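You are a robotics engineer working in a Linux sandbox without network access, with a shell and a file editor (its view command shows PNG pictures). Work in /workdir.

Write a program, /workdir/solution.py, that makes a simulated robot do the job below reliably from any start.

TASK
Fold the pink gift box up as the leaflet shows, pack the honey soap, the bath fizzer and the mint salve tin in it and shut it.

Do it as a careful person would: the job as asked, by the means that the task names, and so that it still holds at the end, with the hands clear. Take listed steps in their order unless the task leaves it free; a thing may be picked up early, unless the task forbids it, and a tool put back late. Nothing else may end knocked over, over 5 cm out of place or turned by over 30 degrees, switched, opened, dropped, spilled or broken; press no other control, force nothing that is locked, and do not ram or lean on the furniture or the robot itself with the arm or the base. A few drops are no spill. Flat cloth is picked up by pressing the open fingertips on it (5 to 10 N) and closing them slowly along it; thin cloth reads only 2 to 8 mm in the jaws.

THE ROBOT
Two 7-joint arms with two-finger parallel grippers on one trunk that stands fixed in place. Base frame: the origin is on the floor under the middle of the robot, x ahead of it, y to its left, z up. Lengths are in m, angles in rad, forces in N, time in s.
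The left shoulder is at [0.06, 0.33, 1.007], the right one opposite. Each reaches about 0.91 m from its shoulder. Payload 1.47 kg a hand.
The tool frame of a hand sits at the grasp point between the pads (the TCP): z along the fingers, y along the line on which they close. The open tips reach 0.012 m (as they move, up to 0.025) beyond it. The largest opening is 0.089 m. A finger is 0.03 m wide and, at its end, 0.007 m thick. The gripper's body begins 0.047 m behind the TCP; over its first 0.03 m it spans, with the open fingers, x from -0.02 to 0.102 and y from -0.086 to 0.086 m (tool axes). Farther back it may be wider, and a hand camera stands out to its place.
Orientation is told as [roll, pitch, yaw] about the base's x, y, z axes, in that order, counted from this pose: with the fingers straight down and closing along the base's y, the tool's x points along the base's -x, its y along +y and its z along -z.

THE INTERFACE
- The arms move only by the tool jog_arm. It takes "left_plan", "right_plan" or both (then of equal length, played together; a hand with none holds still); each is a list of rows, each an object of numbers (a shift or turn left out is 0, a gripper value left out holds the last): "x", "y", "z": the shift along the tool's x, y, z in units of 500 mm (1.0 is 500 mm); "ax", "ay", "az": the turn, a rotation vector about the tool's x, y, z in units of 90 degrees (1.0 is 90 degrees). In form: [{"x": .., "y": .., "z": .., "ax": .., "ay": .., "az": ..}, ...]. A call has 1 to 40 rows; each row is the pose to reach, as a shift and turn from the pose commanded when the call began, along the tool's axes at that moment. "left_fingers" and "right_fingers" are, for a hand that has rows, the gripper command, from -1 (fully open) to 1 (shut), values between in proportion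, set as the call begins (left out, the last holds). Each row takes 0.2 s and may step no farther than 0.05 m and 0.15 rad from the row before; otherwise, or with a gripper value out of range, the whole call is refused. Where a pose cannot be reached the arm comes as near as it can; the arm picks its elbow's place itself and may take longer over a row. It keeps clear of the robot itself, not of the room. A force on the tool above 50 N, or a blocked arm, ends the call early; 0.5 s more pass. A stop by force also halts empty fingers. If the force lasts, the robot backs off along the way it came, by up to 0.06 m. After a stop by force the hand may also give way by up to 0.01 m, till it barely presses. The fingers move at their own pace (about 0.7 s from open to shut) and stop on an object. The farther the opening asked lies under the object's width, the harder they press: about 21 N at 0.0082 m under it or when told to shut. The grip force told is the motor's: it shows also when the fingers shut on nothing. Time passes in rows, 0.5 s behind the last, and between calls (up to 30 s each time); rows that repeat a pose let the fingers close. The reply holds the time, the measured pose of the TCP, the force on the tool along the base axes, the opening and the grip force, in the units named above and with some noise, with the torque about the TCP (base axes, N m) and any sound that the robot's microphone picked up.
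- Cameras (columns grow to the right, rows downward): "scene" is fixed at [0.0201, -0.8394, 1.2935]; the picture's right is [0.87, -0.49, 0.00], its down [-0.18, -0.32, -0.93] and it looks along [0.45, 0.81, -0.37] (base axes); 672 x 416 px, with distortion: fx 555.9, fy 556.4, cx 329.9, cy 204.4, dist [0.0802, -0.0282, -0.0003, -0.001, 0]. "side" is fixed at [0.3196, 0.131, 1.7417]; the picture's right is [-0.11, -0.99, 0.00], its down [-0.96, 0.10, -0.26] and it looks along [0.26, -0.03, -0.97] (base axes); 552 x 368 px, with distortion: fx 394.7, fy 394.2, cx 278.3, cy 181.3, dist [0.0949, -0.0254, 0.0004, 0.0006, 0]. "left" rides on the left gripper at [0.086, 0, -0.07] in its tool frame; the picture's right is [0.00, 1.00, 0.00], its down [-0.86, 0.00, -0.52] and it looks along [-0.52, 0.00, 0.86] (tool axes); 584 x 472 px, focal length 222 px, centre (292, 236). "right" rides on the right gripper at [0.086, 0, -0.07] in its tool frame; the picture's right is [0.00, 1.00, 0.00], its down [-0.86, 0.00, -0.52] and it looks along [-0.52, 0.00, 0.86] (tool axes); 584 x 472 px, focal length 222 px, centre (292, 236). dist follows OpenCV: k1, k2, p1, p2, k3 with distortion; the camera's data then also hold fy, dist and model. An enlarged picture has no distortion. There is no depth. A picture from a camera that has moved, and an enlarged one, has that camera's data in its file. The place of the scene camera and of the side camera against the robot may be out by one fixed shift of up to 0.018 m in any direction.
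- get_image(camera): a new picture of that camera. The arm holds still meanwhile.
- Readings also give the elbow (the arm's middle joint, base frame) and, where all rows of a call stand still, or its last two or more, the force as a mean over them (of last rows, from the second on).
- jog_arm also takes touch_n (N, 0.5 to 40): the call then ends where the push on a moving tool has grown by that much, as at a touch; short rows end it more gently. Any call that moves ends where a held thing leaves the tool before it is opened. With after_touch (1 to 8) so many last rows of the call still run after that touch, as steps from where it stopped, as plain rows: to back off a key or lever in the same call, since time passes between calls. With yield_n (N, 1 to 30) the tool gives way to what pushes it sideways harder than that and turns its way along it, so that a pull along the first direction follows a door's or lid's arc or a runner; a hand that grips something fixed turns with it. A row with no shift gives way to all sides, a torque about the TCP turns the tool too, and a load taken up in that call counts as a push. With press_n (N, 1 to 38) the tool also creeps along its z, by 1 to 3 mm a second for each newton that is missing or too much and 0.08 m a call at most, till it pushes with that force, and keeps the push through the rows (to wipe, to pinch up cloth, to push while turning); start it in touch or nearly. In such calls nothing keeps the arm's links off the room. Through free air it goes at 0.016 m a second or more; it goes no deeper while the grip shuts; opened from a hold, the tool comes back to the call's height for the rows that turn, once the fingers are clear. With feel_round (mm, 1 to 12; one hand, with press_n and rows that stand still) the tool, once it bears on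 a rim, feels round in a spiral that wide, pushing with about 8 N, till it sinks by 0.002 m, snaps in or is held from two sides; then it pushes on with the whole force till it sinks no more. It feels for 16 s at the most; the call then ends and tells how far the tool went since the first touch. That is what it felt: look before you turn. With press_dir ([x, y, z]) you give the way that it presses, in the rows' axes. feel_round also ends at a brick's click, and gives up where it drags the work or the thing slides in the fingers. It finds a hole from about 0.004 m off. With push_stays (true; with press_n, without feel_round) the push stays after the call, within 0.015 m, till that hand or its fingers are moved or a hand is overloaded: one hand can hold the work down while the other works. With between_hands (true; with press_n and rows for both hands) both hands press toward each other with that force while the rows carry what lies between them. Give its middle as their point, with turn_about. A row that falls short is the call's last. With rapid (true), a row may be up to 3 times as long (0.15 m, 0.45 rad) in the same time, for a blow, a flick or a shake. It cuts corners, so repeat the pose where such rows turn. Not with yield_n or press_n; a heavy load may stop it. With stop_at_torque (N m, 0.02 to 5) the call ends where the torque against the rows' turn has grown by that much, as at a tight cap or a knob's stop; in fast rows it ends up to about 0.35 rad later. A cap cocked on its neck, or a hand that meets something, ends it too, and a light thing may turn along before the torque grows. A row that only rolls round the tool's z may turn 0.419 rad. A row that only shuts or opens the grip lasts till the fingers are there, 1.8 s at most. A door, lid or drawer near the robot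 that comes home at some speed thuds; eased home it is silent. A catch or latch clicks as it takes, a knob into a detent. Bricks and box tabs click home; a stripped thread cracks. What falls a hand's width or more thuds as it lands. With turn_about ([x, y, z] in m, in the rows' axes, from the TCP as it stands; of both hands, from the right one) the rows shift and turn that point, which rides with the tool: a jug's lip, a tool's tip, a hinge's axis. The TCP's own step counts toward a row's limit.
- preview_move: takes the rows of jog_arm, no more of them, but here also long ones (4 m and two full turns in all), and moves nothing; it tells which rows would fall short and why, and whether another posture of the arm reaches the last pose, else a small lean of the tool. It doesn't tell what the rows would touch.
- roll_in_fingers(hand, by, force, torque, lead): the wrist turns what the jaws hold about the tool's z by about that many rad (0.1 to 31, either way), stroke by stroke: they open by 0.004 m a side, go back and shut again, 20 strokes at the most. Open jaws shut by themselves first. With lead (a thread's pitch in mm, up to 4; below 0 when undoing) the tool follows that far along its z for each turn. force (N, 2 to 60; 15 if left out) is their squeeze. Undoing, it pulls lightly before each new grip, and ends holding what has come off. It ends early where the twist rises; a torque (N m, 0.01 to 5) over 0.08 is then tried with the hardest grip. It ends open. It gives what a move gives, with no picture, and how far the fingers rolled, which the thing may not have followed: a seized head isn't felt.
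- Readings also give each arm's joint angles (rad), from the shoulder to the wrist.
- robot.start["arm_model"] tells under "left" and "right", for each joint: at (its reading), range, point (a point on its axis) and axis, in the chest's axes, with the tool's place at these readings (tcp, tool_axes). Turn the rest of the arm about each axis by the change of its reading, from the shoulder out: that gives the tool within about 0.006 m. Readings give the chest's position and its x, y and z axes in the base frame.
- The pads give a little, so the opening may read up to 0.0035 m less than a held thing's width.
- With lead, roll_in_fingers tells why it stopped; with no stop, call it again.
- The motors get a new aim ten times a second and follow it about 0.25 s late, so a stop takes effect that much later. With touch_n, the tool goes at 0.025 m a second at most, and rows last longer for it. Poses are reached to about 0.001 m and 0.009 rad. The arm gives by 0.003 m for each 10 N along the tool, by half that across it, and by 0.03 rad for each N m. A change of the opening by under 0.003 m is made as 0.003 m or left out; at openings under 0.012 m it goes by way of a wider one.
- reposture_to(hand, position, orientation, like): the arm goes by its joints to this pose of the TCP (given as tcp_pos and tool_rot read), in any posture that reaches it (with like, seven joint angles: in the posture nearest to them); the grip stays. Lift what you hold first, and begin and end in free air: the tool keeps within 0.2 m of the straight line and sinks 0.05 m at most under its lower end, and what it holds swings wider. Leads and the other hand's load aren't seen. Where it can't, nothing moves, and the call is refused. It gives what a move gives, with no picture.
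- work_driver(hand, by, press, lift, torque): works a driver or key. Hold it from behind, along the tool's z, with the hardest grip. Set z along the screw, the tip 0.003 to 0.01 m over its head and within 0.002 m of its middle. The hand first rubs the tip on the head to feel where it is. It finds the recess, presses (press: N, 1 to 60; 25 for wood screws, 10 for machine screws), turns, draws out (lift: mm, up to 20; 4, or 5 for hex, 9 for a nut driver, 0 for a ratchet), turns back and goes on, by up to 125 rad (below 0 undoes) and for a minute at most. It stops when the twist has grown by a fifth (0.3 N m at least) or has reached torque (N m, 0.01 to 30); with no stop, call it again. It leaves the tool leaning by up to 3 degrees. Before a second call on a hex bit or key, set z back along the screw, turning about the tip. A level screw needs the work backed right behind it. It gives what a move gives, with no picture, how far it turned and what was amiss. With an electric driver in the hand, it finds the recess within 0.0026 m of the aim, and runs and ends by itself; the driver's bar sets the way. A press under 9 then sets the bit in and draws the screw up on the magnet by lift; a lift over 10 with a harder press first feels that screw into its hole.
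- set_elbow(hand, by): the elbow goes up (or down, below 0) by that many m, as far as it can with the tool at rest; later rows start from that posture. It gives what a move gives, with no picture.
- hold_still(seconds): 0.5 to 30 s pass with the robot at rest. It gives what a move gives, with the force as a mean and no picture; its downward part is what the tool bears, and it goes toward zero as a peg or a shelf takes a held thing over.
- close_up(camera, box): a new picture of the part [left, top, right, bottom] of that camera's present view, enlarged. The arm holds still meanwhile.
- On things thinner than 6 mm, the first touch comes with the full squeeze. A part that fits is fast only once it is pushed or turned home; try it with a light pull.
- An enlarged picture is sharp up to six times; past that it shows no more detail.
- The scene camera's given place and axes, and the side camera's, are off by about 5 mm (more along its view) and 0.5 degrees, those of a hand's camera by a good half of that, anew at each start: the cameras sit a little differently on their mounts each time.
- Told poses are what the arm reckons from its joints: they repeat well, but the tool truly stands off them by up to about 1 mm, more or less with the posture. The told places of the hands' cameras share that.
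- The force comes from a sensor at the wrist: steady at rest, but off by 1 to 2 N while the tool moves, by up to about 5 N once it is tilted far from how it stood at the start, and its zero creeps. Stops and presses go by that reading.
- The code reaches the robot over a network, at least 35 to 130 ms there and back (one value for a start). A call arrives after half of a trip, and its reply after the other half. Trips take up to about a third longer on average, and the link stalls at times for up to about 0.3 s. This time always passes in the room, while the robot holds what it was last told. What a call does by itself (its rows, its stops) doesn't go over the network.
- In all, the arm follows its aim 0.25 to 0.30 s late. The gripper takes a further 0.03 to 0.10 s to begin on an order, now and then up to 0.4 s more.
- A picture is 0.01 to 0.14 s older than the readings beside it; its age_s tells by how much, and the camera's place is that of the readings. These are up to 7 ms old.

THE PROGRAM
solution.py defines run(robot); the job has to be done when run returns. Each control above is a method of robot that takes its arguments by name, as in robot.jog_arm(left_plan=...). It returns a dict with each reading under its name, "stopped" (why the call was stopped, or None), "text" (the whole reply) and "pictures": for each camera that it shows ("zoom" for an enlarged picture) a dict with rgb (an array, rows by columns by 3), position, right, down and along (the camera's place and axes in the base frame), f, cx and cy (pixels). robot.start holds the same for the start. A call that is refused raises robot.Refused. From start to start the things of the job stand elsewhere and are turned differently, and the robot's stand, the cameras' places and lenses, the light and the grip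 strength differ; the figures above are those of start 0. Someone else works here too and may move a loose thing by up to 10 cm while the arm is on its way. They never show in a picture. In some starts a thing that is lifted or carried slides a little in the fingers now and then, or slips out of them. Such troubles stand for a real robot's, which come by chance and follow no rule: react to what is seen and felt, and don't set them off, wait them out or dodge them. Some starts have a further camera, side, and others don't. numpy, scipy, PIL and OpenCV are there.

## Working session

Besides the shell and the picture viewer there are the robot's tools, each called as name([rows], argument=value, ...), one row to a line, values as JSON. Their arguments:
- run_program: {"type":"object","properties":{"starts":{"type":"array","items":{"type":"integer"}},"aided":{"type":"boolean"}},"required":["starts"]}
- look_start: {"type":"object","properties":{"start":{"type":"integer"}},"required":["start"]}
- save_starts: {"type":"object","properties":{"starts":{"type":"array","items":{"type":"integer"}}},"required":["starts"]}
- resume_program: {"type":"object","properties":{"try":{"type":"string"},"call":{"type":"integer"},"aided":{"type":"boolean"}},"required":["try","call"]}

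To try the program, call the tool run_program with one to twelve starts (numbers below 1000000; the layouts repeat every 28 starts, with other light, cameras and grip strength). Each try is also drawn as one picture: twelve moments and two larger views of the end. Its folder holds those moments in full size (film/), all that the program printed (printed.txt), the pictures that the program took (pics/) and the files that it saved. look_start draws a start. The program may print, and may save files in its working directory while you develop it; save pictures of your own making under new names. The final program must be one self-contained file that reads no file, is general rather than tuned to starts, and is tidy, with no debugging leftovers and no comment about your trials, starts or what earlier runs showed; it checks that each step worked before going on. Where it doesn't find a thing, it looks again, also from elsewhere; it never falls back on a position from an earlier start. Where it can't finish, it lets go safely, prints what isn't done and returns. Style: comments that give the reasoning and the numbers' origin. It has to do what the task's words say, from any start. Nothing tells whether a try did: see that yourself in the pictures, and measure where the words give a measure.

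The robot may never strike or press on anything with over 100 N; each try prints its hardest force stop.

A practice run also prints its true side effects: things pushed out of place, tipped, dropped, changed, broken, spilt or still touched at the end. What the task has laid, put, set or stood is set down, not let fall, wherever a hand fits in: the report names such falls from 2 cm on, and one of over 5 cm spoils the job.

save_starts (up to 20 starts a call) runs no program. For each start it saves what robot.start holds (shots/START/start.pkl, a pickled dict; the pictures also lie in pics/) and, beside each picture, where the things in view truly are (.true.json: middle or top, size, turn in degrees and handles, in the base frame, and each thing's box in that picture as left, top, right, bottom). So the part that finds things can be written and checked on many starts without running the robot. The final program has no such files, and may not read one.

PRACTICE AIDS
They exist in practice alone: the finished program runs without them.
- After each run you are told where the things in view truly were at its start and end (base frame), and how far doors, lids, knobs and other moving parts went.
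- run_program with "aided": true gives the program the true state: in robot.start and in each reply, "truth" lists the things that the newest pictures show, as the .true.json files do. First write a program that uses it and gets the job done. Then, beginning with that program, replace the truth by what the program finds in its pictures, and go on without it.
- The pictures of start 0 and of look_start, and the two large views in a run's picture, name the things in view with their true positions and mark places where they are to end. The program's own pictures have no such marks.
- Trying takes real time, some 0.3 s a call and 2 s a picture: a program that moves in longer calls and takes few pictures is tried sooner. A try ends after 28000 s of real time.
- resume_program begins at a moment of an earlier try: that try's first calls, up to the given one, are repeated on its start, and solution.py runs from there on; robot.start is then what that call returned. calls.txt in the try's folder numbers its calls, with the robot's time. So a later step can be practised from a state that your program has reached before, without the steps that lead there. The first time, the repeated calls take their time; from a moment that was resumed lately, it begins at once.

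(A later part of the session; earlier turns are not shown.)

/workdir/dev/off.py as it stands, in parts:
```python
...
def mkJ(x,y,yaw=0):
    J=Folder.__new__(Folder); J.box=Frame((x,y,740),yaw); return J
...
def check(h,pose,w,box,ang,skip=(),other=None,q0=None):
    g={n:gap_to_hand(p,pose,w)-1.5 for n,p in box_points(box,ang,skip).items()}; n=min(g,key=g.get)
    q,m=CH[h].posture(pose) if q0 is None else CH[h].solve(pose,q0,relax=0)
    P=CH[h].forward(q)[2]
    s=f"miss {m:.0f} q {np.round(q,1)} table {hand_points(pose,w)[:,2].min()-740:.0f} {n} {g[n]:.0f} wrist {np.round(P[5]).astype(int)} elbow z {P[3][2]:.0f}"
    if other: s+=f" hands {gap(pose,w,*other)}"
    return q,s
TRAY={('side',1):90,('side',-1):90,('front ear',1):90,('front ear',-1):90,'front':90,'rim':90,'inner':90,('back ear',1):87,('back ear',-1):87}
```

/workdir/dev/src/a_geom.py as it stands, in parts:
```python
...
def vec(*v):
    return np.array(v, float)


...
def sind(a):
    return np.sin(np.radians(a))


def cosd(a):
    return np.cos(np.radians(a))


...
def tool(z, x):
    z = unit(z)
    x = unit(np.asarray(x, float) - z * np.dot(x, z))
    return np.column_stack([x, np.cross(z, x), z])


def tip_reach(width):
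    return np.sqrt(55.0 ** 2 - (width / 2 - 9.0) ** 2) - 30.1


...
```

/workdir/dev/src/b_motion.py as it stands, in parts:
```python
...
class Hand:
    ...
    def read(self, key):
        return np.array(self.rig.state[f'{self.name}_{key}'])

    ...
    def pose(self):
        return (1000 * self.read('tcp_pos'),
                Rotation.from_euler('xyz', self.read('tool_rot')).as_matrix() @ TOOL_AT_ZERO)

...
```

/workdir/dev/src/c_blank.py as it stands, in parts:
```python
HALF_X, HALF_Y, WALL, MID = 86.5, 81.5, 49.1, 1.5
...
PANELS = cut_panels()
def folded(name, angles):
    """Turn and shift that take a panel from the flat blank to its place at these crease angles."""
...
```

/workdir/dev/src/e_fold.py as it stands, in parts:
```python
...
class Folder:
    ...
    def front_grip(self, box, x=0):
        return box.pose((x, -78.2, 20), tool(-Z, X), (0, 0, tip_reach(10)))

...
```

```bash
cd /workdir && cat dev/src/e_fold.py
```

```text
def finger(rot, toward, width):
    return vec(0, np.sign(rot[:, 1] @ toward) * width / 2, tip_reach(width))


def raised(pose, height):
    return pose[0] + height * Z, pose[1]


def backed(pose, by):
    return pose[0] - by * pose[1][:, 2], pose[1]


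class Folder:
    def __init__(self, rig):
        self.rig, self.left, self.right = rig, rig.left, rig.right
        self.locate()

    def locate(self):
        self.box = true_frame(self.rig)

    def wait(self, seconds):
        self.rig.call('hold_still', seconds=seconds)

    def drag(self, hand, goal):
        for i in range(3):
            self.locate()
            way = np.r_[goal - self.box.origin[:2], 0]
            if np.linalg.norm(way) < 5:
                break
            spot = placed(self.box.point((0, 0, 5)), tool(-Z, X), (0, 0, tip_reach(89)))
            if i == 0:
                hand.repose(raised(spot, 120))
            hand.follow(raised(spot, 15), spot, opening=89)
            hand.press(8)
            hand.shift(1.15 * way, step=8, press_n=8)
            hand.let_up(20)
        hand.shift(120 * Z)

    def hold_base(self, hand, end, newtons=30, brace=(0, 0, 0), offset=40):
        rot = tool(vec(0, -end * sind(33), -cosd(33)), end * Y)
        spot = self.box.pose((0, end * offset, 13), rot, (0, 0, tip_reach(89)))
        hand.repose(raised(spot, 130))
        hand.follow(raised(spot, 80), spot, opening=89)
        hand.press(newtons)
        for _ in range(4):
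            sideways = hand.force * vec(1, 1, 0) + self.box.rot @ brace
            if np.linalg.norm(sideways) < 2.5:
                break
            hand.press(newtons, rows=3, shift=sideways / 1.8)
        rep(hand, self.box, 'hold')
        self.locate()

    def leave_base(self, hand, end):
        hand.let_up(15)
        hand.shift(self.box.rot @ vec(0, end * 60, 90))
        hand.shift(self.box.rot @ vec(0, end * 80, 50))

    def edge_lift(self, hand, hinge, out, length, newtons, rise, cam):
        """Raise a flat flap by the friction of one fingertip on its cut edge; ends holding it up."""
        rot = tool(-out * sind(5) - Z * cosd(5), cam)
        tip = finger(rot, out, 40)
        at = lambda r, z: self.box.pose(hinge + r * out + z * Z, rot, tip)
        hand.follow(at(length + 6, 90), opening=40)
        for attempt in range(4):
            hand.follow(at(length + 6, 6), rest=3)
            zero = hand.force
            push = lambda: (hand.force - zero) @ self.box.rot @ out
            height = lambda: self.box.local(hand.where(tip))[2]
            hand.touch(-9 * Z)
            reach, level = length - newtons / 2, height() - 0.5
            for _ in range(4):
                hand.follow(at(reach, level), step=3, rest=2)
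                if push() > newtons - 1:
                    break
                reach -= (newtons - push()) / 1.8
            rep(hand, self.box, 'in', tip)
            while push() > 0.3 * newtons and height() < rise:
                level += 3.3
                reach -= 3.3 * np.tan(np.arcsin((height() + 1.5) / length)) + np.clip((newtons - push()) / 2.5, -1.5, 1.5)
                hand.follow(at(reach, level), step=1.2, rest=1)
            if push() > 0.3 * newtons:
                return at
            hand.follow(at(length + 6, height() + 3), step=4)
            rep(hand, self.box, 'slipped', tip)
            self.locate()
        raise Trouble('no lift')

    def wall_pose(self, side, end, angle, box=None):
        out = vec(side * cosd(angle), 0, sind(angle))
        return (box or self.box).pose(vec(side * HALF_X, end * 20, MID) + 32 * out, tool(-out, end * Y), (0, 0, tip_reach(3)))

    def raise_side(self, lifter, holder, side, end):
        lifter.repose(self.box.pose((side * 120, end * 120, 160), tool(-Z, end * Y)))
        self.hold_base(holder, -end, 34, 4 * side * X)
        at = self.edge_lift(lifter, vec(side * HALF_X, end * 20, 0), side * X, 49.2, 13, 33, end * Y)
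        self.wait(3)
        lifter.follow(at(36, 33.5), at(55, 20), step=4)
        self.locate()
        lifter.follow(at(55, 2), *[at(46 * cosd(a) + MID * sind(a), 49.2 * sind(a) - 8.5 - a / 7) for a in range(15, 91, 3)], step=4)
        lifter.follow(self.wall_pose(side, end, 90), step=5, opening=14)
        lifter.grip(0)
        rep(lifter, self.box, 'pinch')
        if lifter.width < 1.5:
            raise Trouble('side')
        self.leave_base(holder, -end)

    def carry(self, hand, side, end, goal):
        start = self.box
        steps = np.linspace(0, 1, 2 + int(abs(goal.yaw - start.yaw) / 5))[1:]
        hand.follow(*[self.wall_pose(side, end, 90, Frame(start.origin + t * (goal.origin - start.origin), start.yaw + t * (goal.yaw - start.yaw))) for t in steps], step=15)
        self.box = goal

    def crease_side(self, hand, side, end):
        hand.follow(*[self.wall_pose(side, end, a) for a in np.linspace(95, 149, 12)])
        rep(hand, self.box, 'twist')
        self.wait(12)
        rep(hand, self.box, 'twisted')
        hand.follow(*[self.wall_pose(side, end, a) for a in np.linspace(143, 88, 11)])
        hand.grip(30)
        hand.shift(90 * Z)
        rep(hand, self.box, 'free')

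    def ear_pose(self, side, end, angle, wall=88):
        upward, outward = vec(side * cosd(wall), 0, sind(wall)), vec(side * sind(wall), 0, -cosd(wall))
        along = cosd(angle) * end * Y - sind(angle) * outward
        spot = vec(side * HALF_X, end * EAR_Y, MID) + 21 * upward + 36 * along
        return self.box.pose(spot, tool(-upward, -side * along), (0, 0, tip_reach(3)))

    def fold_ear(self, hand, side, end, angle):
        first = start = self.ear_pose(side, end, -8)
        hand.repose(raised(start, 75))
        hand.follow(raised(start, 45), start, opening=36, step=15)
        hand.follow(first, opening=0, rest=3)
        rep(hand, self.box, 'pinch')
        if hand.width < 1.5:
            raise Trouble('ear')
        hand.follow(*[self.ear_pose(side, end, a) for a in np.linspace(0, angle, 24)])
        self.wait(10)
        rep(hand, self.box, 'ear'); print('gap', handgap(self.rig))
        hand.follow(*[self.ear_pose(side, end, a) for a in np.linspace(angle, 88, 9)[1:]])
        hand.grip(24)
        hand.shift(75 * Z)
        rep(hand, self.box, 'free')

    def raise_front(self, hand):
        at = self.edge_lift(hand, vec(0, -130.6, 0), -Y, 53.6, 13, 38, X)
        rep(hand, self.box, 'lifted')
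        self.wait(3)
        hand.follow(at(46, 38), at(60, 22), step=4)
        rep(hand, self.box, 'set')
        self.locate()
        arc = lambda a: at(np.interp(a, (8, 30), (98, 95)) * cosd(a) - WALL, 98 * sind(a) - 11 - a / 7)
        hand.follow(at(60, 2))
        for a in range(8, 90, 12):
            hand.follow(*[arc(a + b) for b in (0, 4, 8, 12)], step=4)
        rep(hand, self.box, 'arc')
        self.wait(5)
        hand.follow(at(-10, 74), at(36, 62), at(60, 62), at(60, 110), step=12)
        rep(hand, self.box, 'free')

    def astride(self, inner, lean, width):
        rot = tool(Y * sind(lean) - Z * cosd(lean), X)
        return self.box.pose((0, *inner), rot, finger(rot, Y, width))

    def roll_front(self, hand):
        hand.follow(self.astride((-175, 110), 45, 50), opening=50)
        hand.follow(*[self.astride(p, 45, 50) for p in ((-175, 60), (-146, 62), (-114, 80), (-82, 85), (-62, 82))], step=8)
        rep(hand, self.box, 'upright')
        for inner, z in (((-48, 75), 40), ((-38, 63), 37), ((-35, 48), 34), ((-38, 32), 28), ((-46, 20), 20), ((-52, 15), 15), ((-58, 11), 11)):
            span = vec(*inner) - (-83, z)
            width, lean = np.linalg.norm(span), np.degrees(np.arctan2(span[1], span[0]))
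            hand.follow(self.astride(inner, lean, width), step=3, swing=4, opening=width)
            rep(hand, self.box, f'roll {inner}', finger(hand.aim[1], self.box.rot @ Y, width))
        for y, w in ((-63, 20), (-68, 15), (-73, 0), (-77, 0), (-81, 0), (-85, 0)):
            hand.follow(self.astride((y, 10), 0, max(w, 10)), step=3, opening=w, rest=3)
            rep(hand, self.box, f'shut {y} g{hand.read("grasp_force")}', finger(hand.aim[1], self.box.rot @ Y, hand.width))
            if hand.width < 10.5: break

    def take(self, hand, pose, opening, then=(), away=60):
        hand.repose(backed(pose, away), [pose, *then])
        hand.follow(backed(pose, away - 5), opening=opening)
        hand.follow(pose, step=15)
        hand.follow(opening=0, rest=3)
        rep(hand, self.box, 'pinch')
        if hand.width < 1.5:
            raise Trouble('missed')

    def crease(self, hand, grip, start, angle):
        hand.follow(*[grip(a) for a in np.linspace(start, angle, 24)[1:]])
        self.wait(10)
        rep(hand, self.box, f'twisted gap {handgap(self.rig)}')
        hand.follow(*[grip(a) for a in np.linspace(angle, 0.68 * (angle - 17), 9)[1:]])

    def let_go(self, hand, away=70):
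        hand.grip(24)
        hand.follow(backed(hand.aim, away))
        rep(hand, self.box, 'free')

    def hold_rim(self, hand, x=30, newtons=12):
        spot = self.astride((-78, 60), 40, 0)
        spot = spot[0] + self.box.rot @ vec(x, 0, 0), spot[1]
        hand.follow(raised(spot, 40), spot, opening=0)
        hand.press(newtons)
        rep(hand, self.box, 'rim', (0, 0, tip_reach(0)))
        self.locate()

    def back_ear(self, hand, side):
        grip = lambda a: pinch(self.box, {('side', side): 89.5, ('back ear', side): a}, ('back ear', side), (side * 107.5, EAR_Y + 36), -side * X, -side * Y)
        self.take(hand, grip(-10), 36, [grip(70)])
        self.crease(hand, grip, -10, 146)
        self.let_go(hand)

    def front_grip(self, box, x=0):
        return box.pose((x, -78.2, 20), tool(-Z, X), (0, 0, tip_reach(10)))

    def wing_grip(self, side, back, angle, lid=0):
        return pinch(self.box, {'back': back, 'lid': lid, ('wing', side): angle}, ('wing', side), (side * 116, 248), -Y, X)

    def flap_grip(self, back, lid, angle, box=None):
        return pinch(box or self.box, {'back': back, 'lid': lid, 'flap': angle}, 'flap', (0, 300), -Y, X)

    def raise_back(self, goal):
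        L, R = self.left, self.right
        R.let_up(25)
        self.locate()
        R.follow(raised(self.front_grip(self.box), 55), opening=30)
        R.follow(self.front_grip(self.box), step=15)
        R.grip(0)
        rep(R, self.box, 'front')
        self.box = goal
        R.follow(raised(self.front_grip(goal), 0.5), step=15)
        tipped = goal.tipped(vec(0, -83, 0), 15)
        R.follow(*[self.front_grip(goal.tipped(vec(0, -83, 0), a)) for a in (5, 10, 15)], swing=3)
        rep(R, self.box, 'tipped')
        self.take(L, self.flap_grip(-2, -1, 0, tipped), 40)
        for a in range(15, 91, 15):
            L.follow(*[backed(self.flap_grip(b, 0, 0, tipped), 2) for b in (a - 10, a - 5, a)], step=12)
            rep(L, self.box, f'back {a}')
        self.wait(10)
        L.follow(*[self.flap_grip(b, 0, 0, tipped) for b in range(85, 45, -5)], step=15)
        self.let_go(L)
        R.follow(*[self.front_grip(goal.tipped(vec(0, -83, 0), a)) for a in (10, 5, 0)], swing=3)
        rep(R, self.box, 'level')

    def fold_wing(self, side):
        grip = lambda a: self.wing_grip(side, 38, a)
        self.take(self.left, grip(0), 80, [grip(60)])
        self.crease(self.left, grip, 0, 120)
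        self.let_go(self.left)

    def fold_flap(self):
        L = self.left
        self.take(L, self.flap_grip(38, 0, 0), 80)
        L.follow(*[self.flap_grip(b, 0, 0) for b in (32, 26, 20)], step=15)
        self.crease(L, lambda a: self.flap_grip(20, 0, a), 0, 122)
        L.follow(*[self.flap_grip(b, 0, 71) for b in (26, 32, 36)], step=15)
        self.let_go(L)

    def shut_lid(self):
        L, R = self.left, self.right
        tip = (0, 0, tip_reach(0))
        rot = tool(-Y * sind(40) - Z * cosd(40), X)
        at = lambda y, z: self.box.pose((0, y, z), rot, tip)
        swing = lambda a, r: at(HALF_Y + r * cosd(a), MID + r * sind(a))
        over = lambda a, d: at(HALF_Y + d * cosd(a) + 6 * sind(a), MID + WALL + d * sind(a) - 6 * cosd(a))
        L.repose(at(300, 170))
        L.follow(at(295, 90), opening=0)
        L.follow(*[swing(a, np.interp(a, (65, 88), (178, 150))) for a in range(20, 89, 4)], step=12)
        rep(L, self.box, 'upright', tip)
        for a in (105, 120, 135, 145, 153, 159, 164, 169):
            L.follow(over(a, np.interp(a, (90, 170), (98, 110))), step=6)
            rep(L, self.box, f'over {a} R{R.force}', tip)
            if a in (135, 159, 169): zoom(self.rig, self.box.point((0, 0, 50)), size=130)
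        R.let_up(3)
        R.shift(self.box.rot @ vec(0, -40, 30))
        rep(L, self.box, 'alone', tip)
        for a in (174, 178):
            L.follow(over(a, 110), step=4)
            rep(L, self.box, f'over {a}', tip)
        for n in (6, 14):
            L.press(n)
            rep(L, self.box, f'press {n}', tip)
        L.let_up(60)
        rep(L, self.box, 'up', tip)
        self.wait(10)
        rep(L, self.box, 'later', tip)
        zoom(self.rig, self.box.point((0, 0, 50)), size=130)
```

```bash
cd /workdir && cat dev/src/dev_*.py dev/e8.py dev/e9.py dev/off.py dev/mk.sh
```

```text
START0={'arm_model': {'left': {'at': [1.36781, -0.46024, -0.96656, 2.16944, -0.3906, 1.27409, -2.56267], 'range': [[-3.05433, 3.05433], [-2.02458, 2.05949], [-3.05433, 3.05433], [-0.05236, 3.15905], [-3.05433, 3.05433], [-1.65806, 3.10669], [-3.05433, 3.05433]], 'point': [[0.06, 0.33, 0.0], [0.06, 0.33, 0.0], [0.0338, 0.4575, 0.2625], [0.0815, 0.44, 0.2758], [0.3898, 0.2753, 0.2426], [0.3898, 0.2753, 0.2426], [0.4531, 0.234, 0.1453]], 'axis': [[0.0, 0.0, -1.0], [0.9795, 0.2017, 0.0], [0.0896, -0.4351, -0.8959], [0.4078, 0.8367, -0.3656], [-0.8011, 0.52, 0.2964], [0.5439, 0.8392, -0.0021], [0.0047, -0.0005, 1.0]], 'slides': [False, False, False, False, False, False, False], 'tcp': [0.4524, 0.2341, -0.0045], 'tool_axes': [[-1.0, -0.0039, 0.0047], [-0.0039, 1.0, 0.0005], [-0.0047, 0.0005, -1.0]]}, 'right': {'at': [1.38771, -0.6168, -0.77894, 2.06804, -0.41853, 1.54462, -2.42182], 'range': [[-3.05433, 3.05433], [-2.02458, 2.05949], [-3.05433, 3.05433], [-0.05236, 3.15905], [-3.05433, 3.05433], [-1.65806, 3.10669], [-3.05433, 3.05433]], 'point': [[0.06, -0.33, 0.0], [0.06, -0.33, 0.0], [0.0291, -0.4966, 0.239], [0.0709, -0.4734, 0.2606], [0.3502, -0.2695, 0.3221], [0.3502, -0.2695,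 0.3221], [0.4072, -0.2194, 0.225]], 'axis': [[0.0, 0.0, 1.0], [-0.9833, 0.1821, 0.0], [-0.1054, -0.5687, 0.8158], [-0.5954, 0.6931, 0.4063], [0.7503, 0.6605, -0.0273], [-0.6608, 0.7506, 0.0001], [-0.0009, -0.0007, -1.0]], 'slides': [False, False, False, False, False, False, False], 'tcp': [0.407, -0.2195, 0.0752], 'tool_axes': [[-1.0, -0.0021, 0.0009], [-0.0021, 1.0, -0.0007], [-0.0009, -0.0007, -1.0]]}}, 'chest position': [0.0001, -0.0001, 1.0072], 'chest axes': [[1.0, -0.0002, 0.0], [0.0002, 1.0, 0.0], [0.0, 0.0, 1.0]]}
np.set_printoptions(precision=1, suppress=True, linewidth=200)
SHORT={'right side':'RS','left side':'LS','right front ear':'RFE','left front ear':'LFE','right back ear':'RBE','left back ear':'LBE','front wall':'FW','wall top':'WT','inner wall':'IW','back wall':'BW','lid':'LID','lid flap':'FL','right lid wing':'RW','left lid wing':'LW'}
def truth(rig):
    return {t['name'].replace('pink gift box ',''):t for t in rig.state.get('truth',[])}
def true_frame(rig):
    T=truth(rig); t=T['pink gift box']; c=1000*np.array(t['centre']); c[2]=740
    yaw=t['yaw']
    if 'left side' in T and 'right side' in T and 'back wall' in T and 'front wall' in T:
        a=np.array(T['right side']['pivot'])-T['left side']['pivot']; b=np.array(T['back wall']['pivot'])-T['front wall']['pivot']
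        yaw=np.degrees(np.arctan2(a[1]-b[0],a[0]+b[1]))
    return Frame(c,yaw)
SEEN={}
def angs(rig):
    T=truth(rig); ch=[n for n in SHORT if n in T and abs(T[n]['now']-SEEN.get(n,0))>0.9]
    for n in ch: SEEN[n]=T[n]['now']
    s=' '.join(f"{SHORT[n]}={T[n]['now']:.0f}" for n in ch)
    if 'pink gift box' in T:
        t=T['pink gift box']; b=f" box={[int(round(1000*x)) for x in t['centre']]},{t['yaw']:.0f},{t['tilt']}"
        if b!=SEEN.get('box'): s+=b; SEEN['box']=b
    return s
def rep(h,F,tag='',pt=(0,0,0)):
    st=h.rig.state
    extra=[l[:90] for l in st['text'].split('\n') if 'reach' in l or 'sound' in l or 'heard' in l or 'click' in l]
    print(tag,h.name[0],','.join(f'{v:.0f}' for v in F.local(h.where(pt))),'F'+','.join(f'{v:.0f}' for v in F.rot.T@h.force),f'w{h.width:.1f}',angs(h.rig),(st['stopped'] or '')[:50],*extra)
def zoom(rig,P,cam='scene',size=150):
    if not hasattr(rig,'cams'): rig.cams={}
    c=rig.cams.get(cam) if cam in ('scene','side') else None
    if c is None:
        c=rig.robot.start.get('pictures',{}).get(cam) if cam in ('scene','side') else None
        if c is None: c=rig.call('get_image',camera=cam)['pictures'][cam]
        rig.cams[cam]=c
    d=np.array(P)-1000*np.array(c['position']); z=d@c['along']; u=c['cx']+c['f']*(d@c['right'])/z; v=c['cy']+c['f']*(d@c['down'])/z; r=c['f']*size/z
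    H,W=c['rgb'].shape[:2]
    return rig.call('close_up',camera=cam,box=[int(max(0,u-r)),int(max(0,v-r*.75)),int(min(W,u+r)),int(min(H,v+r*.75))])
def handgap(rig,a=None,wa=None):
    return round(float(gap_to_hand(hand_points(rig.left.pose,rig.left.width),rig.right.pose,rig.right.width)))
def run(robot):
    rig=Rig(robot); L,R=rig.left,rig.right; J=Folder(rig)
    R.repose((vec(450,-250,1000),tool(-Z,X)))
    J.raise_side(L,R,-1,1)
    J.carry(L,-1,1,Frame((500,150,740),0))
    J.crease_side(L,-1,1)
    J.raise_side(L,R,1,1)
    J.crease_side(L,1,1)
    J.locate(); J.hold_base(L,1,34,offset=48)
    for s in (1,-1): J.fold_ear(R,s,-1,120)
    zoom(rig,J.box.point((0,-70,40)),size=130)
    R.repose(J.box.pose((0,-160,140),tool(-Z,X)))
    J.raise_front(R)
    try: J.roll_front(R)
    except Trouble as e: print(e)
    R.grip(40); rep(R,J.box,'open'); R.shift(80*Z); rep(R,J.box,'up'); zoom(rig,J.box.point((0,-70,40)),size=110)
def run(robot):
    rig=Rig(robot); L,R=rig.left,rig.right; J=Folder(rig); R.opening=0
    J.fold_flap()
    R.grip(30); R.shift(60*Z); J.locate(); rep(R,J.box,'off')
    J.hold_rim(R,0)
    J.shut_lid()
import glob,pickle
src=''.join(open(f).read() for f in sorted(glob.glob('/workdir/dev/src/[a-z]_*.py'))+sorted(glob.glob('/workdir/dev/src/dev_*.py')))
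exec(src)
CH={h:Chain(START0['arm_model'][h],START0['chest position'],START0['chest axes']) for h in HANDS}
def mkJ(x,y,yaw=0):
    J=Folder.__new__(Folder); J.box=Frame((x,y,740),yaw); return J
def gap(a,wa,b,wb): return round(min(gap_to_hand(hand_points(a,wa,5),b,wb),gap_to_hand(hand_points(b,wb,5),a,wa)))
def wrist(h,pose):
    q,m=CH[h].posture(pose); P=CH[h].forward(q)[2]
    return round(m),np.round(q,1)
def box_points(box,ang,skip=()):
    out={}
    for n,(_,_,_,o) in PANELS.items():
        if n in skip: continue
        o=np.array(o,np.float32); lo,hi=o.min(0),o.max(0)
        g=[(x,y) for x in np.linspace(lo[0],hi[0],int((hi[0]-lo[0])/5)+2) for y in np.linspace(lo[1],hi[1],int((hi[1]-lo[1])/5)+2) if cv2.pointPolygonTest(o,(float(x),float(y)),True)>=-.01]
        r,t=folded(n,ang); out[n]=box.point(np.c_[np.array(g),np.full(len(g),1.5)]@r.T+t)
    return out
def check(h,pose,w,box,ang,skip=(),other=None,q0=None):
    g={n:gap_to_hand(p,pose,w)-1.5 for n,p in box_points(box,ang,skip).items()}; n=min(g,key=g.get)
    q,m=CH[h].posture(pose) if q0 is None else CH[h].solve(pose,q0,relax=0)
    P=CH[h].forward(q)[2]
    s=f"miss {m:.0f} q {np.round(q,1)} table {hand_points(pose,w)[:,2].min()-740:.0f} {n} {g[n]:.0f} wrist {np.round(P[5]).astype(int)} elbow z {P[3][2]:.0f}"
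    if other: s+=f" hands {gap(pose,w,*other)}"
    return q,s
TRAY={('side',1):90,('side',-1):90,('front ear',1):90,('front ear',-1):90,'front':90,'rim':90,'inner':90,('back ear',1):87,('back ear',-1):87}
#!/bin/bash
cd /workdir; cat dev/src/[a-z]_*.py dev/src/dev_*.py $1 > solution.py; python3 -m py_compile solution.py
```

```bash
cd /workdir && cat runs/036_start8/printed.txt | cut -c1-170 | tail -50; echo ------; cat runs/037_start8/printed.txt | cut -c1-170; ls runs/037_start8 runs/037_start8/pics; tail -60 runs/037_start8/calls.txt | cut -c1-150 | head -20
```

```text
ALARM stopped in row 1 (left hand): the held thing left the tool; the commanded pose is now the measured one
rim r 31,-74,54 F-4,-4,13 w0.0 RS=90 LS=90 RFE=90 LFE=90 RBE=-11 LBE=-10 FW=90 WT=86 IW=93 box=[497, 154, 741],-1,0 
pinch l 93,113,47 F1,0,-0 w3.1 RBE=-10 box=[497, 154, 742],0,0 
twisted gap 62 l 67,49,47 F1,3,0 w3.1 RBE=146 FW=90 
free l 52,79,116 F1,0,0 w23.9 RBE=87 
pinch l -92,113,46 F1,1,0 w2.9  box=[498, 154, 742],0,0 
twisted gap 40 l -66,48,47 F1,1,0 w2.9 LBE=146 
free l -53,79,116 F1,0,-0 w23.9 LBE=87 
front r -0,-78,45 F-0,-1,0 w9.6 IW=94 box=[496, 153, 742],0,0 
tipped r 1,-90,44 F0,-0,-1 w9.6 BW=-2 box=[520, 97, 762],0,14 
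pinch l 0,313,96 F1,1,2 w2.9  box=[519, 97, 762],0,14 
back 15 l 0,287,166 F1,-1,0 w2.9 FW=90 LID=6 box=[519, 97, 765],0,16 
back 30 l 0,249,217 F1,-1,0 w2.9 WT=88 LID=11 FL=-1 box=[520, 97, 766],0,17 
back 45 l -0,198,256 F1,0,-0 w2.9  box=[520, 96, 765],0,17 
back 60 l 0,140,281 F0,1,0 w2.9  box=[520, 96, 765],0,16 
back 75 l -0,76,289 F0,1,-0 w2.9 FL=-2 box=[520, 96, 764],0,16 
back 90 l -0,13,281 F-0,1,-1 w3.1 LID=10 
free l -0,208,328 F1,-0,1 w23.9 FW=90 BW=39 FL=-0 box=[519, 97, 762],0,15 
level r 0,-78,45 F-0,-1,-0 w9.6 BW=37 box=[520, 100, 742],0,0 
pinch l -114,216,140 F0,4,6 w26.5 LID=2 box=[521, 96, 742],0,0 
twisted gap 194 l -64,195,161 F-1,4,7 w24.7 LID=6 FL=-3 LW=119 box=[523, 95, 742],-1,0 
free l -94,240,211 F1,-0,1 w24.4 FL=-1 LW=70 box=[519, 100, 742],0,0 
pinch l 116,216,140 F1,3,4 w2.9 LID=1 box=[519, 99, 742],0,0 
twisted gap 191 l 66,195,160 F2,3,6 w3.1 LID=2 FL=-11 RW=120 
free l 93,240,211 F1,-0,1 w23.9 FL=-1 RW=70 box=[519, 100, 742],0,0 
pinch l 2,259,182 F0,11,11 w0.0 FW=90 FL=8 box=[521, 94, 741],0,0 
Traceback (most recent call last):
  File "solution.py", line 604, in run
    J.fold_flap()
    ~~~~~~~~~~~^^
  File "solution.py", line 552, in fold_flap
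    self.take(L, self.flap_grip(46, 0, 0), 60)
    ~~~~~~~~~^^^^^^^^^^^^^^^^^^^^^^^^^^^^^^^^^
  File "solution.py", line 485, in take
    raise Trouble('missed')
<run_path>.Trouble: missed
------
pinch l 0,274,151 F1,-0,1 w3.1 RS=90 LS=89 RFE=90 LFE=90 FW=90 WT=87 IW=93 RW=1 LW=1 box=[519, 100, 742],0,0 
twisted gap 37 l 0,240,96 F-1,-2,-1 w2.9 FL=122 box=[519, 101, 742],0,0 
free l -0,214,225 F0,0,-1 w23.9 RBE=87 LBE=87 FL=72 box=[519, 100, 742],0,0 
off r 1,-78,104 F-0,-0,-1 w29.6 IW=92 box=[519, 100, 741],0,0 
rim r 1,-76,54 F-4,-3,11 w0.0  box=[520, 101, 741],0,0 
upright l 0,88,151 F1,1,2 w0.0 LID=8 box=[520, 101, 742],0,0 
over 105 R[-3.3 -3.2 11.4] l 0,62,149 F1,1,2 w0.0 LID=12 
over 120 R[-3.5 -3.7 11.8] l 0,36,142 F2,1,2 w0.0 LID=26 box=[520, 101, 743],0,1 
over 135 R[-3.  -3.2 11.3] l -0,12,129 F0,1,2 w0.0 BW=90 LID=41 box=[520, 101, 744],0,2 
over 145 R[-2.5 -2.6 10.9] l 0,-2,117 F1,1,2 w0.0 LID=52 box=[520, 101, 742],0,0 
over 153 R[-2.6 -2.6 12.1] l -0,-11,105 F1,1,2 w0.0 LID=60 
over 159 R[-2.4 -2.6 11.8] l -0,-16,97 F-0,3,5 w0.0 LID=65 box=[520, 101, 741],0,0 
over 164 R[-1.7 -9.8  7.5] l 1,-18,91 F-3,6,11 w0.0 LID=68 FL=63 box=[522, 100, 741],0,0 
over 169 R[ 0.6 -7.3 -2.9] l 2,-22,81 F0,4,7 w0.0 LID=75 FL=60 box=[523, 105, 741],-1,0 
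alone l -0,-25,77 F1,0,2 w0.0 LID=77 FL=52 box=[521, 102, 741],-1,0 
over 174 l 0,-27,69 F0,1,4 w0.0 LID=81 RW=-3 LW=-3 box=[522, 102, 741],-1,0 
over 178 l 1,-28,63 F-1,2,8 w0.0 LID=84 FL=47 RW=-8 LW=-8 
press 6 l 1,-28,63 F1,-0,6 w0.0  
press 14 l 1,-28,59 F-1,1,13 w0.0 LID=86 FL=31 RW=-11 LW=-11 box=[522, 101, 741],-1,0 
up l -0,-28,113 F1,-0,1 w0.0 LID=72 FL=52 RW=-1 LW=-1 box=[520, 94, 741],0,0 
later l 0,-28,113 F1,-0,2 w0.0  box=[520, 94, 742],0,0 
runs/037_start8:
calls.txt
film
film.png
pics
printed.txt
solution.py

runs/037_start8/pics:
295_scene.json
295_scene.png
296_zoom.json
296_zoom.png
300_zoom.json
300_zoom.png
303_zoom.json
303_zoom.png
312_zoom.json
312_zoom.png
201 461.8 s jog_arm
202 461.8 s get_image
203 461.9 s close_up
204 463.4 s reposture_to
205 464.7 s jog_arm
206 466.1 s jog_arm
207 467.9 s jog_arm
208 473.1 s jog_arm
209 483.7 s hold_still
210 485.9 s jog_arm
211 487.3 s jog_arm
212 489.1 s jog_arm
213 491.9 s reposture_to
214 493.2 s jog_arm
215 494.6 s jog_arm
216 496.3 s jog_arm
217 501.6 s jog_arm
218 512.2 s hold_still
219 514.4 s jog_arm
220 515.6 s jog_arm
```

View /workdir/dev/leaf.png

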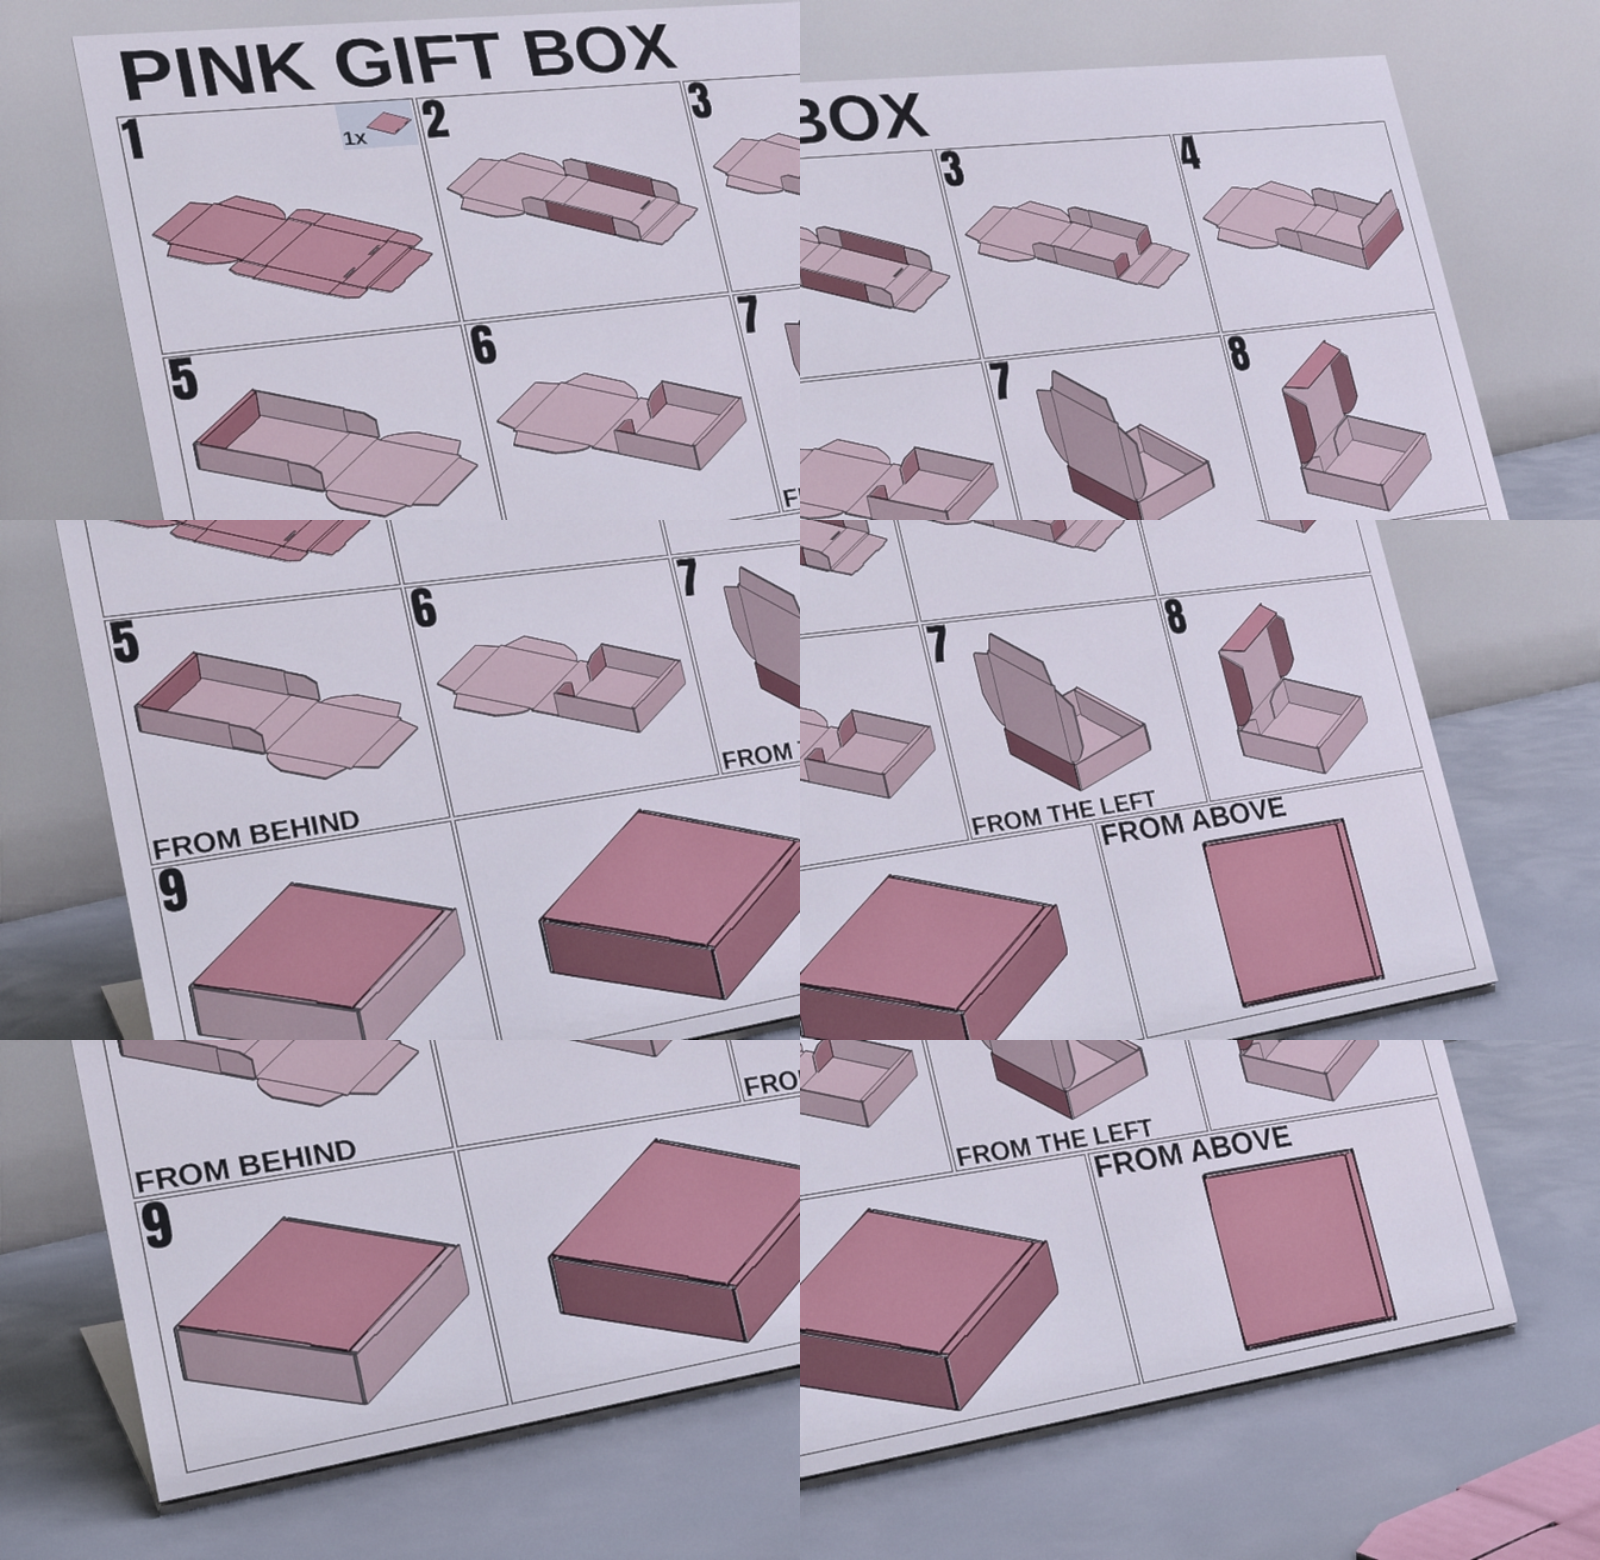

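```bash
cd /workdir && wc -l runs/036_start8/calls.txt runs/037_start8/calls.txt; tail -52 runs/036_start8/calls.txt | tr '\n' ';'; echo; echo; sed -n 215,240p runs/037_start8/calls.txt | tr '\n' ';'; cat dev/mont.py
```

```text
 225 runs/036_start8/calls.txt
 260 runs/037_start8/calls.txt
 485 total
174 390.2 s jog_arm;175 395.4 s jog_arm;176 406.0 s hold_still;177 409.8 s jog_arm;178 411.0 s jog_arm;179 412.0 s jog_arm;180 414.3 s reposture_to;181 415.9 s jog_arm;182 417.8 s jog_arm;183 419.2 s jog_arm;184 420.4 s jog_arm;185 421.8 s jog_arm;186 423.6 s jog_arm;187 426.3 s reposture_to;188 427.6 s jog_arm;189 429.2 s jog_arm;190 430.8 s jog_arm;191 433.5 s jog_arm;192 435.4 s jog_arm;193 437.2 s jog_arm;194 439.0 s jog_arm;195 440.9 s jog_arm;196 442.7 s jog_arm;197 453.3 s hold_still;198 457.2 s jog_arm;199 458.4 s jog_arm;200 459.8 s jog_arm;201 461.6 s jog_arm;202 461.6 s get_image;203 461.7 s close_up;204 464.0 s reposture_to;205 465.3 s jog_arm;206 466.7 s jog_arm;207 468.5 s jog_arm;208 473.7 s jog_arm;209 484.3 s hold_still;210 486.5 s jog_arm;211 488.8 s jog_arm;212 490.0 s jog_arm;213 492.0 s reposture_to;214 493.3 s jog_arm;215 494.7 s jog_arm;216 496.4 s jog_arm;217 501.6 s jog_arm;218 512.1 s hold_still;219 514.5 s jog_arm;220 516.6 s jog_arm;221 517.6 s jog_arm;222 519.5 s reposture_to;223 520.3 s jog_arm;224 521.7 s jog_arm;225 523.3 s jog_arm;

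215 494.6 s jog_arm;216 496.3 s jog_arm;217 501.6 s jog_arm;218 512.2 s hold_still;219 514.4 s jog_arm;220 515.6 s jog_arm;221 517.4 s jog_arm;222 519.2 s reposture_to;223 520.2 s jog_arm;224 522.4 s jog_arm;225 524.1 s jog_arm;226 526.0 s jog_arm;227 531.1 s jog_arm;228 541.7 s hold_still;229 543.9 s jog_arm;230 545.7 s jog_arm;231 546.9 s jog_arm;232 547.9 s jog_arm;233 549.1 s jog_arm;234 550.1 s jog_arm;235 552.3 s jog_arm;236 554.7 s jog_arm;237 556.6 s reposture_to;238 557.8 s jog_arm;239 566.0 s jog_arm;240 567.6 s jog_arm;import sys,glob,cv2,numpy as np
# usage: mont.py run [glob] [cols] [width] [from] [to]
run=sorted(glob.glob(f'/workdir/runs/{sys.argv[1]}*'))[-1] if sys.argv[1]!='last' else max(glob.glob('/workdir/runs/*'),key=lambda p:int(p.split('/')[-1].split('_')[0]))
pat=sys.argv[2] if len(sys.argv)>2 else 'pics/*zoom*'
cols=int(sys.argv[3]) if len(sys.argv)>3 else 3; W=int(sys.argv[4]) if len(sys.argv)>4 else 500
f=sorted(x for x in glob.glob(f'{run}/{pat}') if x.endswith('.png'))
if len(sys.argv)>5: f=f[int(sys.argv[5]):int(sys.argv[6]) if len(sys.argv)>6 else None]
ims=[]
H=int(W*0.75)
for x in f:
    im=cv2.imread(x); s=min(W/im.shape[1],H/im.shape[0]); im=cv2.resize(im,None,fx=s,fy=s,interpolation=cv2.INTER_AREA)
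    c=np.zeros((H,W,3),np.uint8); c[:im.shape[0],:im.shape[1]]=im[:H,:W]
    cv2.putText(c,x.split('/')[-1][:-4],(3,15),0,0.5,(255,0,0),1); ims.append(c)
while len(ims)%cols: ims.append(np.zeros_like(ims[0]))
cv2.imwrite('/workdir/dev/t.png',np.vstack([np.hstack(ims[i:i+cols]) for i in range(0,len(ims),cols)])); print(run,len(f))
```

View /workdir/runs/037_start8/film.png

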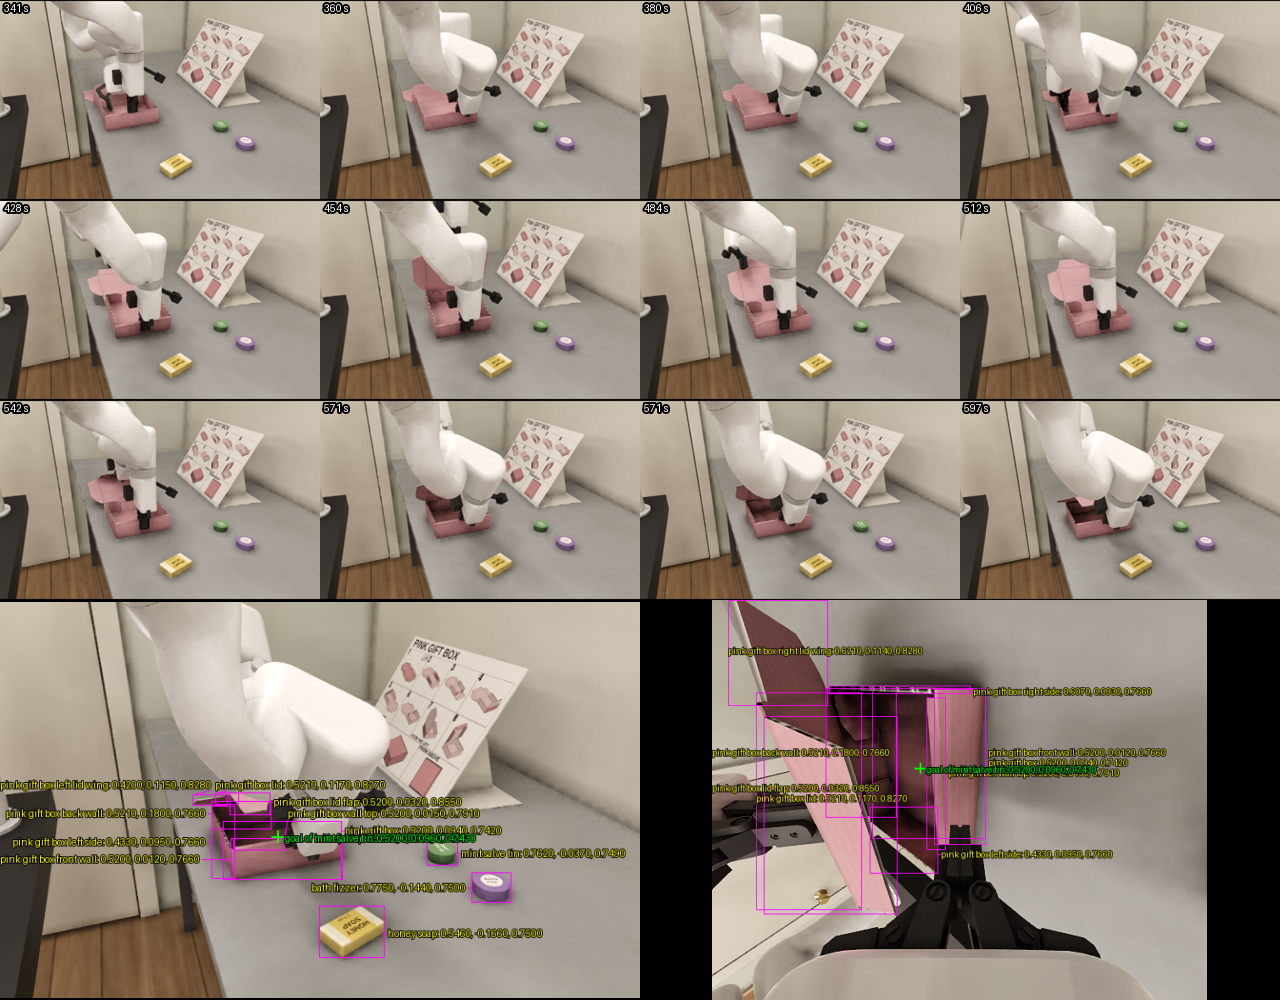

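```bash
cd /workdir
cat >> dev/src/c_blank.py <<'E'


def clamp(box, angles, name, spot, along, slant, camera):
    """Pose and opening of jaws that stand astride a fold, a fingertip 30 mm from the crease on either panel."""
    parent, _, out, _ = PANELS[name]
    half = (180 - angles[name]) / 2
    inward, width = Z * sind(half) - out * cosd(half), 60 * sind(half) + 2 * MID
    way = inward * sind(slant) + along * cosd(slant)
    across = inward * cosd(slant) - along * sind(slant)
    grip = tool(way, across * np.sign(camera @ (-out * cosd(slant) - along * sind(slant))))
    corner = 15.5 * np.sign(np.round(grip[:, 0] @ inward, 3))
    rot, shift = folded(parent, angles)
    point = rot @ (vec(*spot, MID) + 30 * cosd(half) * inward) + shift
    return box.pose(point, rot @ grip, (corner, 0, tip_reach(width))), width
E
cat > dev/o1.py <<'E'
exec(open('/workdir/dev/off.py').read())
for bx in (520,570):
  J=mkJ(bx,100); R=(J.front_grip(J.box),10)
  for side in (1,-1):
    for sl in (25,):
      q=None
      for a in (60,90,120,158):
        ang={**TRAY,'back':48,('wing',side):a}
        p,w=clamp(J.box,ang,('wing',side),(side*82.3,250),-Y,sl,X)
        q,s=check('left',p,w,J.box,ang,skip=('lid',('wing',side)),other=R,q0=q); print(bx,side,sl,a,round(w),s)
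  q=None
  for a in (60,90,120,166):
    ang={**TRAY,'back':65,('wing',1):95,('wing',-1):95,'flap':a}
    p,w=clamp(J.box,ang,'flap',(0,284),-X,90,X)
    q,s=check('left',p,w,J.box,ang,skip=('lid','flap'),other=R,q0=q); print(bx,'flap',a,round(w),s)
E
python3 dev/o1.py
```

```text
520 1 25 60 55 miss 0 q [-0.4  0.8  0.1  1.4  0.8  1.7  0.4] table 62 flap 12 wrist [ 601  515 1026] elbow z 1168 hands 209
520 1 25 90 45 miss 0 q [-0.4  0.9  0.1  1.3  0.7  1.7  0.2] table 78 flap 9 wrist [ 618  504 1040] elbow z 1160 hands 200
520 1 25 120 33 miss 0 q [-0.4  0.9  0.2  1.2  0.6  1.8  0. ] table 96 flap 6 wrist [ 630  490 1056] elbow z 1157 hands 199
520 1 25 158 14 miss 0 q [-0.3  0.8  0.2  1.2  0.5  1.7 -0.2] table 108 flap 2 wrist [ 637  467 1075] elbow z 1162 hands 207
520 -1 25 60 55 miss 0 q [-0.5  0.1 -0.   2.5  1.1  1.3 -2.2] table 98 flap 12 wrist [ 351  489 1037] elbow z 1291 hands 209
520 -1 25 90 45 miss 0 q [-0.4  0.  -0.   2.6  1.2  1.2 -2. ] table 100 flap 9 wrist [ 332  467 1049] elbow z 1299 hands 200
520 -1 25 120 33 miss 0 q [-0.4 -0.1 -0.   2.6  1.3  1.1 -1.7] table 103 flap 6 wrist [ 320  443 1061] elbow z 1303 hands 199
520 -1 25 158 14 miss 0 q [-0.4 -0.2  0.   2.7  1.3  0.9 -1.3] table 108 flap 2 wrist [ 311  412 1074] elbow z 1305 hands 207
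520 flap 60 55 miss 0 q [-0.5  0.5  0.1  2.   1.2  1.7 -1. ] table 116 ('wing', -1) 65 wrist [ 477  514 1010] elbow z 1237 hands 175
520 flap 90 45 miss 0 q [-0.4  0.3  0.   2.1  1.1  1.5 -0.9] table 132 ('wing', -1) 65 wrist [ 471  481 1065] elbow z 1265 hands 163
520 flap 120 33 miss 0 q [-0.3  0.2  0.   2.1  0.9  1.3 -0.7] table 150 ('wing', -1) 63 wrist [ 464  438 1108] elbow z 1282 hands 159
520 flap 166 10 miss 0 q [-0.1  0.1  0.   2.2  0.6  1.1 -0.5] table 154 ('wing', 1) 63 wrist [ 452  367 1148] elbow z 1295 hands 160
570 1 25 60 55 miss 0 q [-0.4  1.   0.2  1.   0.8  1.7  0.5] table 62 flap 12 wrist [ 645  520 1019] elbow z 1114 hands 209
570 1 25 90 45 miss 0 q [-0.4  1.1  0.2  0.9  0.7  1.8  0.4] table 78 flap 9 wrist [ 663  510 1033] elbow z 1095 hands 200
570 1 25 120 33 miss 0 q [-0.3  1.1  0.2  0.7  0.6  1.9  0.2] table 96 flap 6 wrist [ 676  497 1048] elbow z 1080 hands 199
570 1 25 158 14 miss 0 q [-0.3  1.2  0.2  0.7  0.5  1.9 -0.1] table 108 flap 2 wrist [ 684  475 1069] elbow z 1076 hands 207
570 -1 25 60 55 miss 0 q [-0.4  0.2 -0.   2.3  1.2  1.3 -2.2] table 98 flap 12 wrist [ 397  489 1035] elbow z 1279 hands 209
570 -1 25 90 45 miss 0 q [-0.4  0.1 -0.   2.4  1.2  1.2 -1.9] table 100 flap 9 wrist [ 380  467 1047] elbow z 1290 hands 200
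570 -1 25 120 33 miss 0 q [-0.4  0.1  0.   2.5  1.3  1.1 -1.7] table 103 flap 6 wrist [ 368  443 1059] elbow z 1297 hands 199
570 -1 25 158 14 miss 0 q [-0.3 -0.   0.   2.5  1.3  0.9 -1.3] table 108 flap 2 wrist [ 360  412 1073] elbow z 1302 hands 207
570 flap 60 55 miss 0 q [-0.5  0.6  0.1  1.8  1.2  1.7 -0.9] table 116 ('wing', -1) 65 wrist [ 522  514 1006] elbow z 1213 hands 175
570 flap 90 45 miss 0 q [-0.4  0.5  0.1  1.9  1.1  1.5 -0.8] table 132 ('wing', -1) 65 wrist [ 517  482 1062] elbow z 1243 hands 163
570 flap 120 33 miss 0 q [-0.3  0.4  0.   1.9  0.9  1.3 -0.7] table 150 ('wing', -1) 63 wrist [ 511  440 1105] elbow z 1264 hands 159
570 flap 166 10 miss 0 q [-0.1  0.2  0.   2.   0.6  1.1 -0.4] table 154 ('wing', 1) 63 wrist [ 501  369 1147] elbow z 1281 hands 160
```

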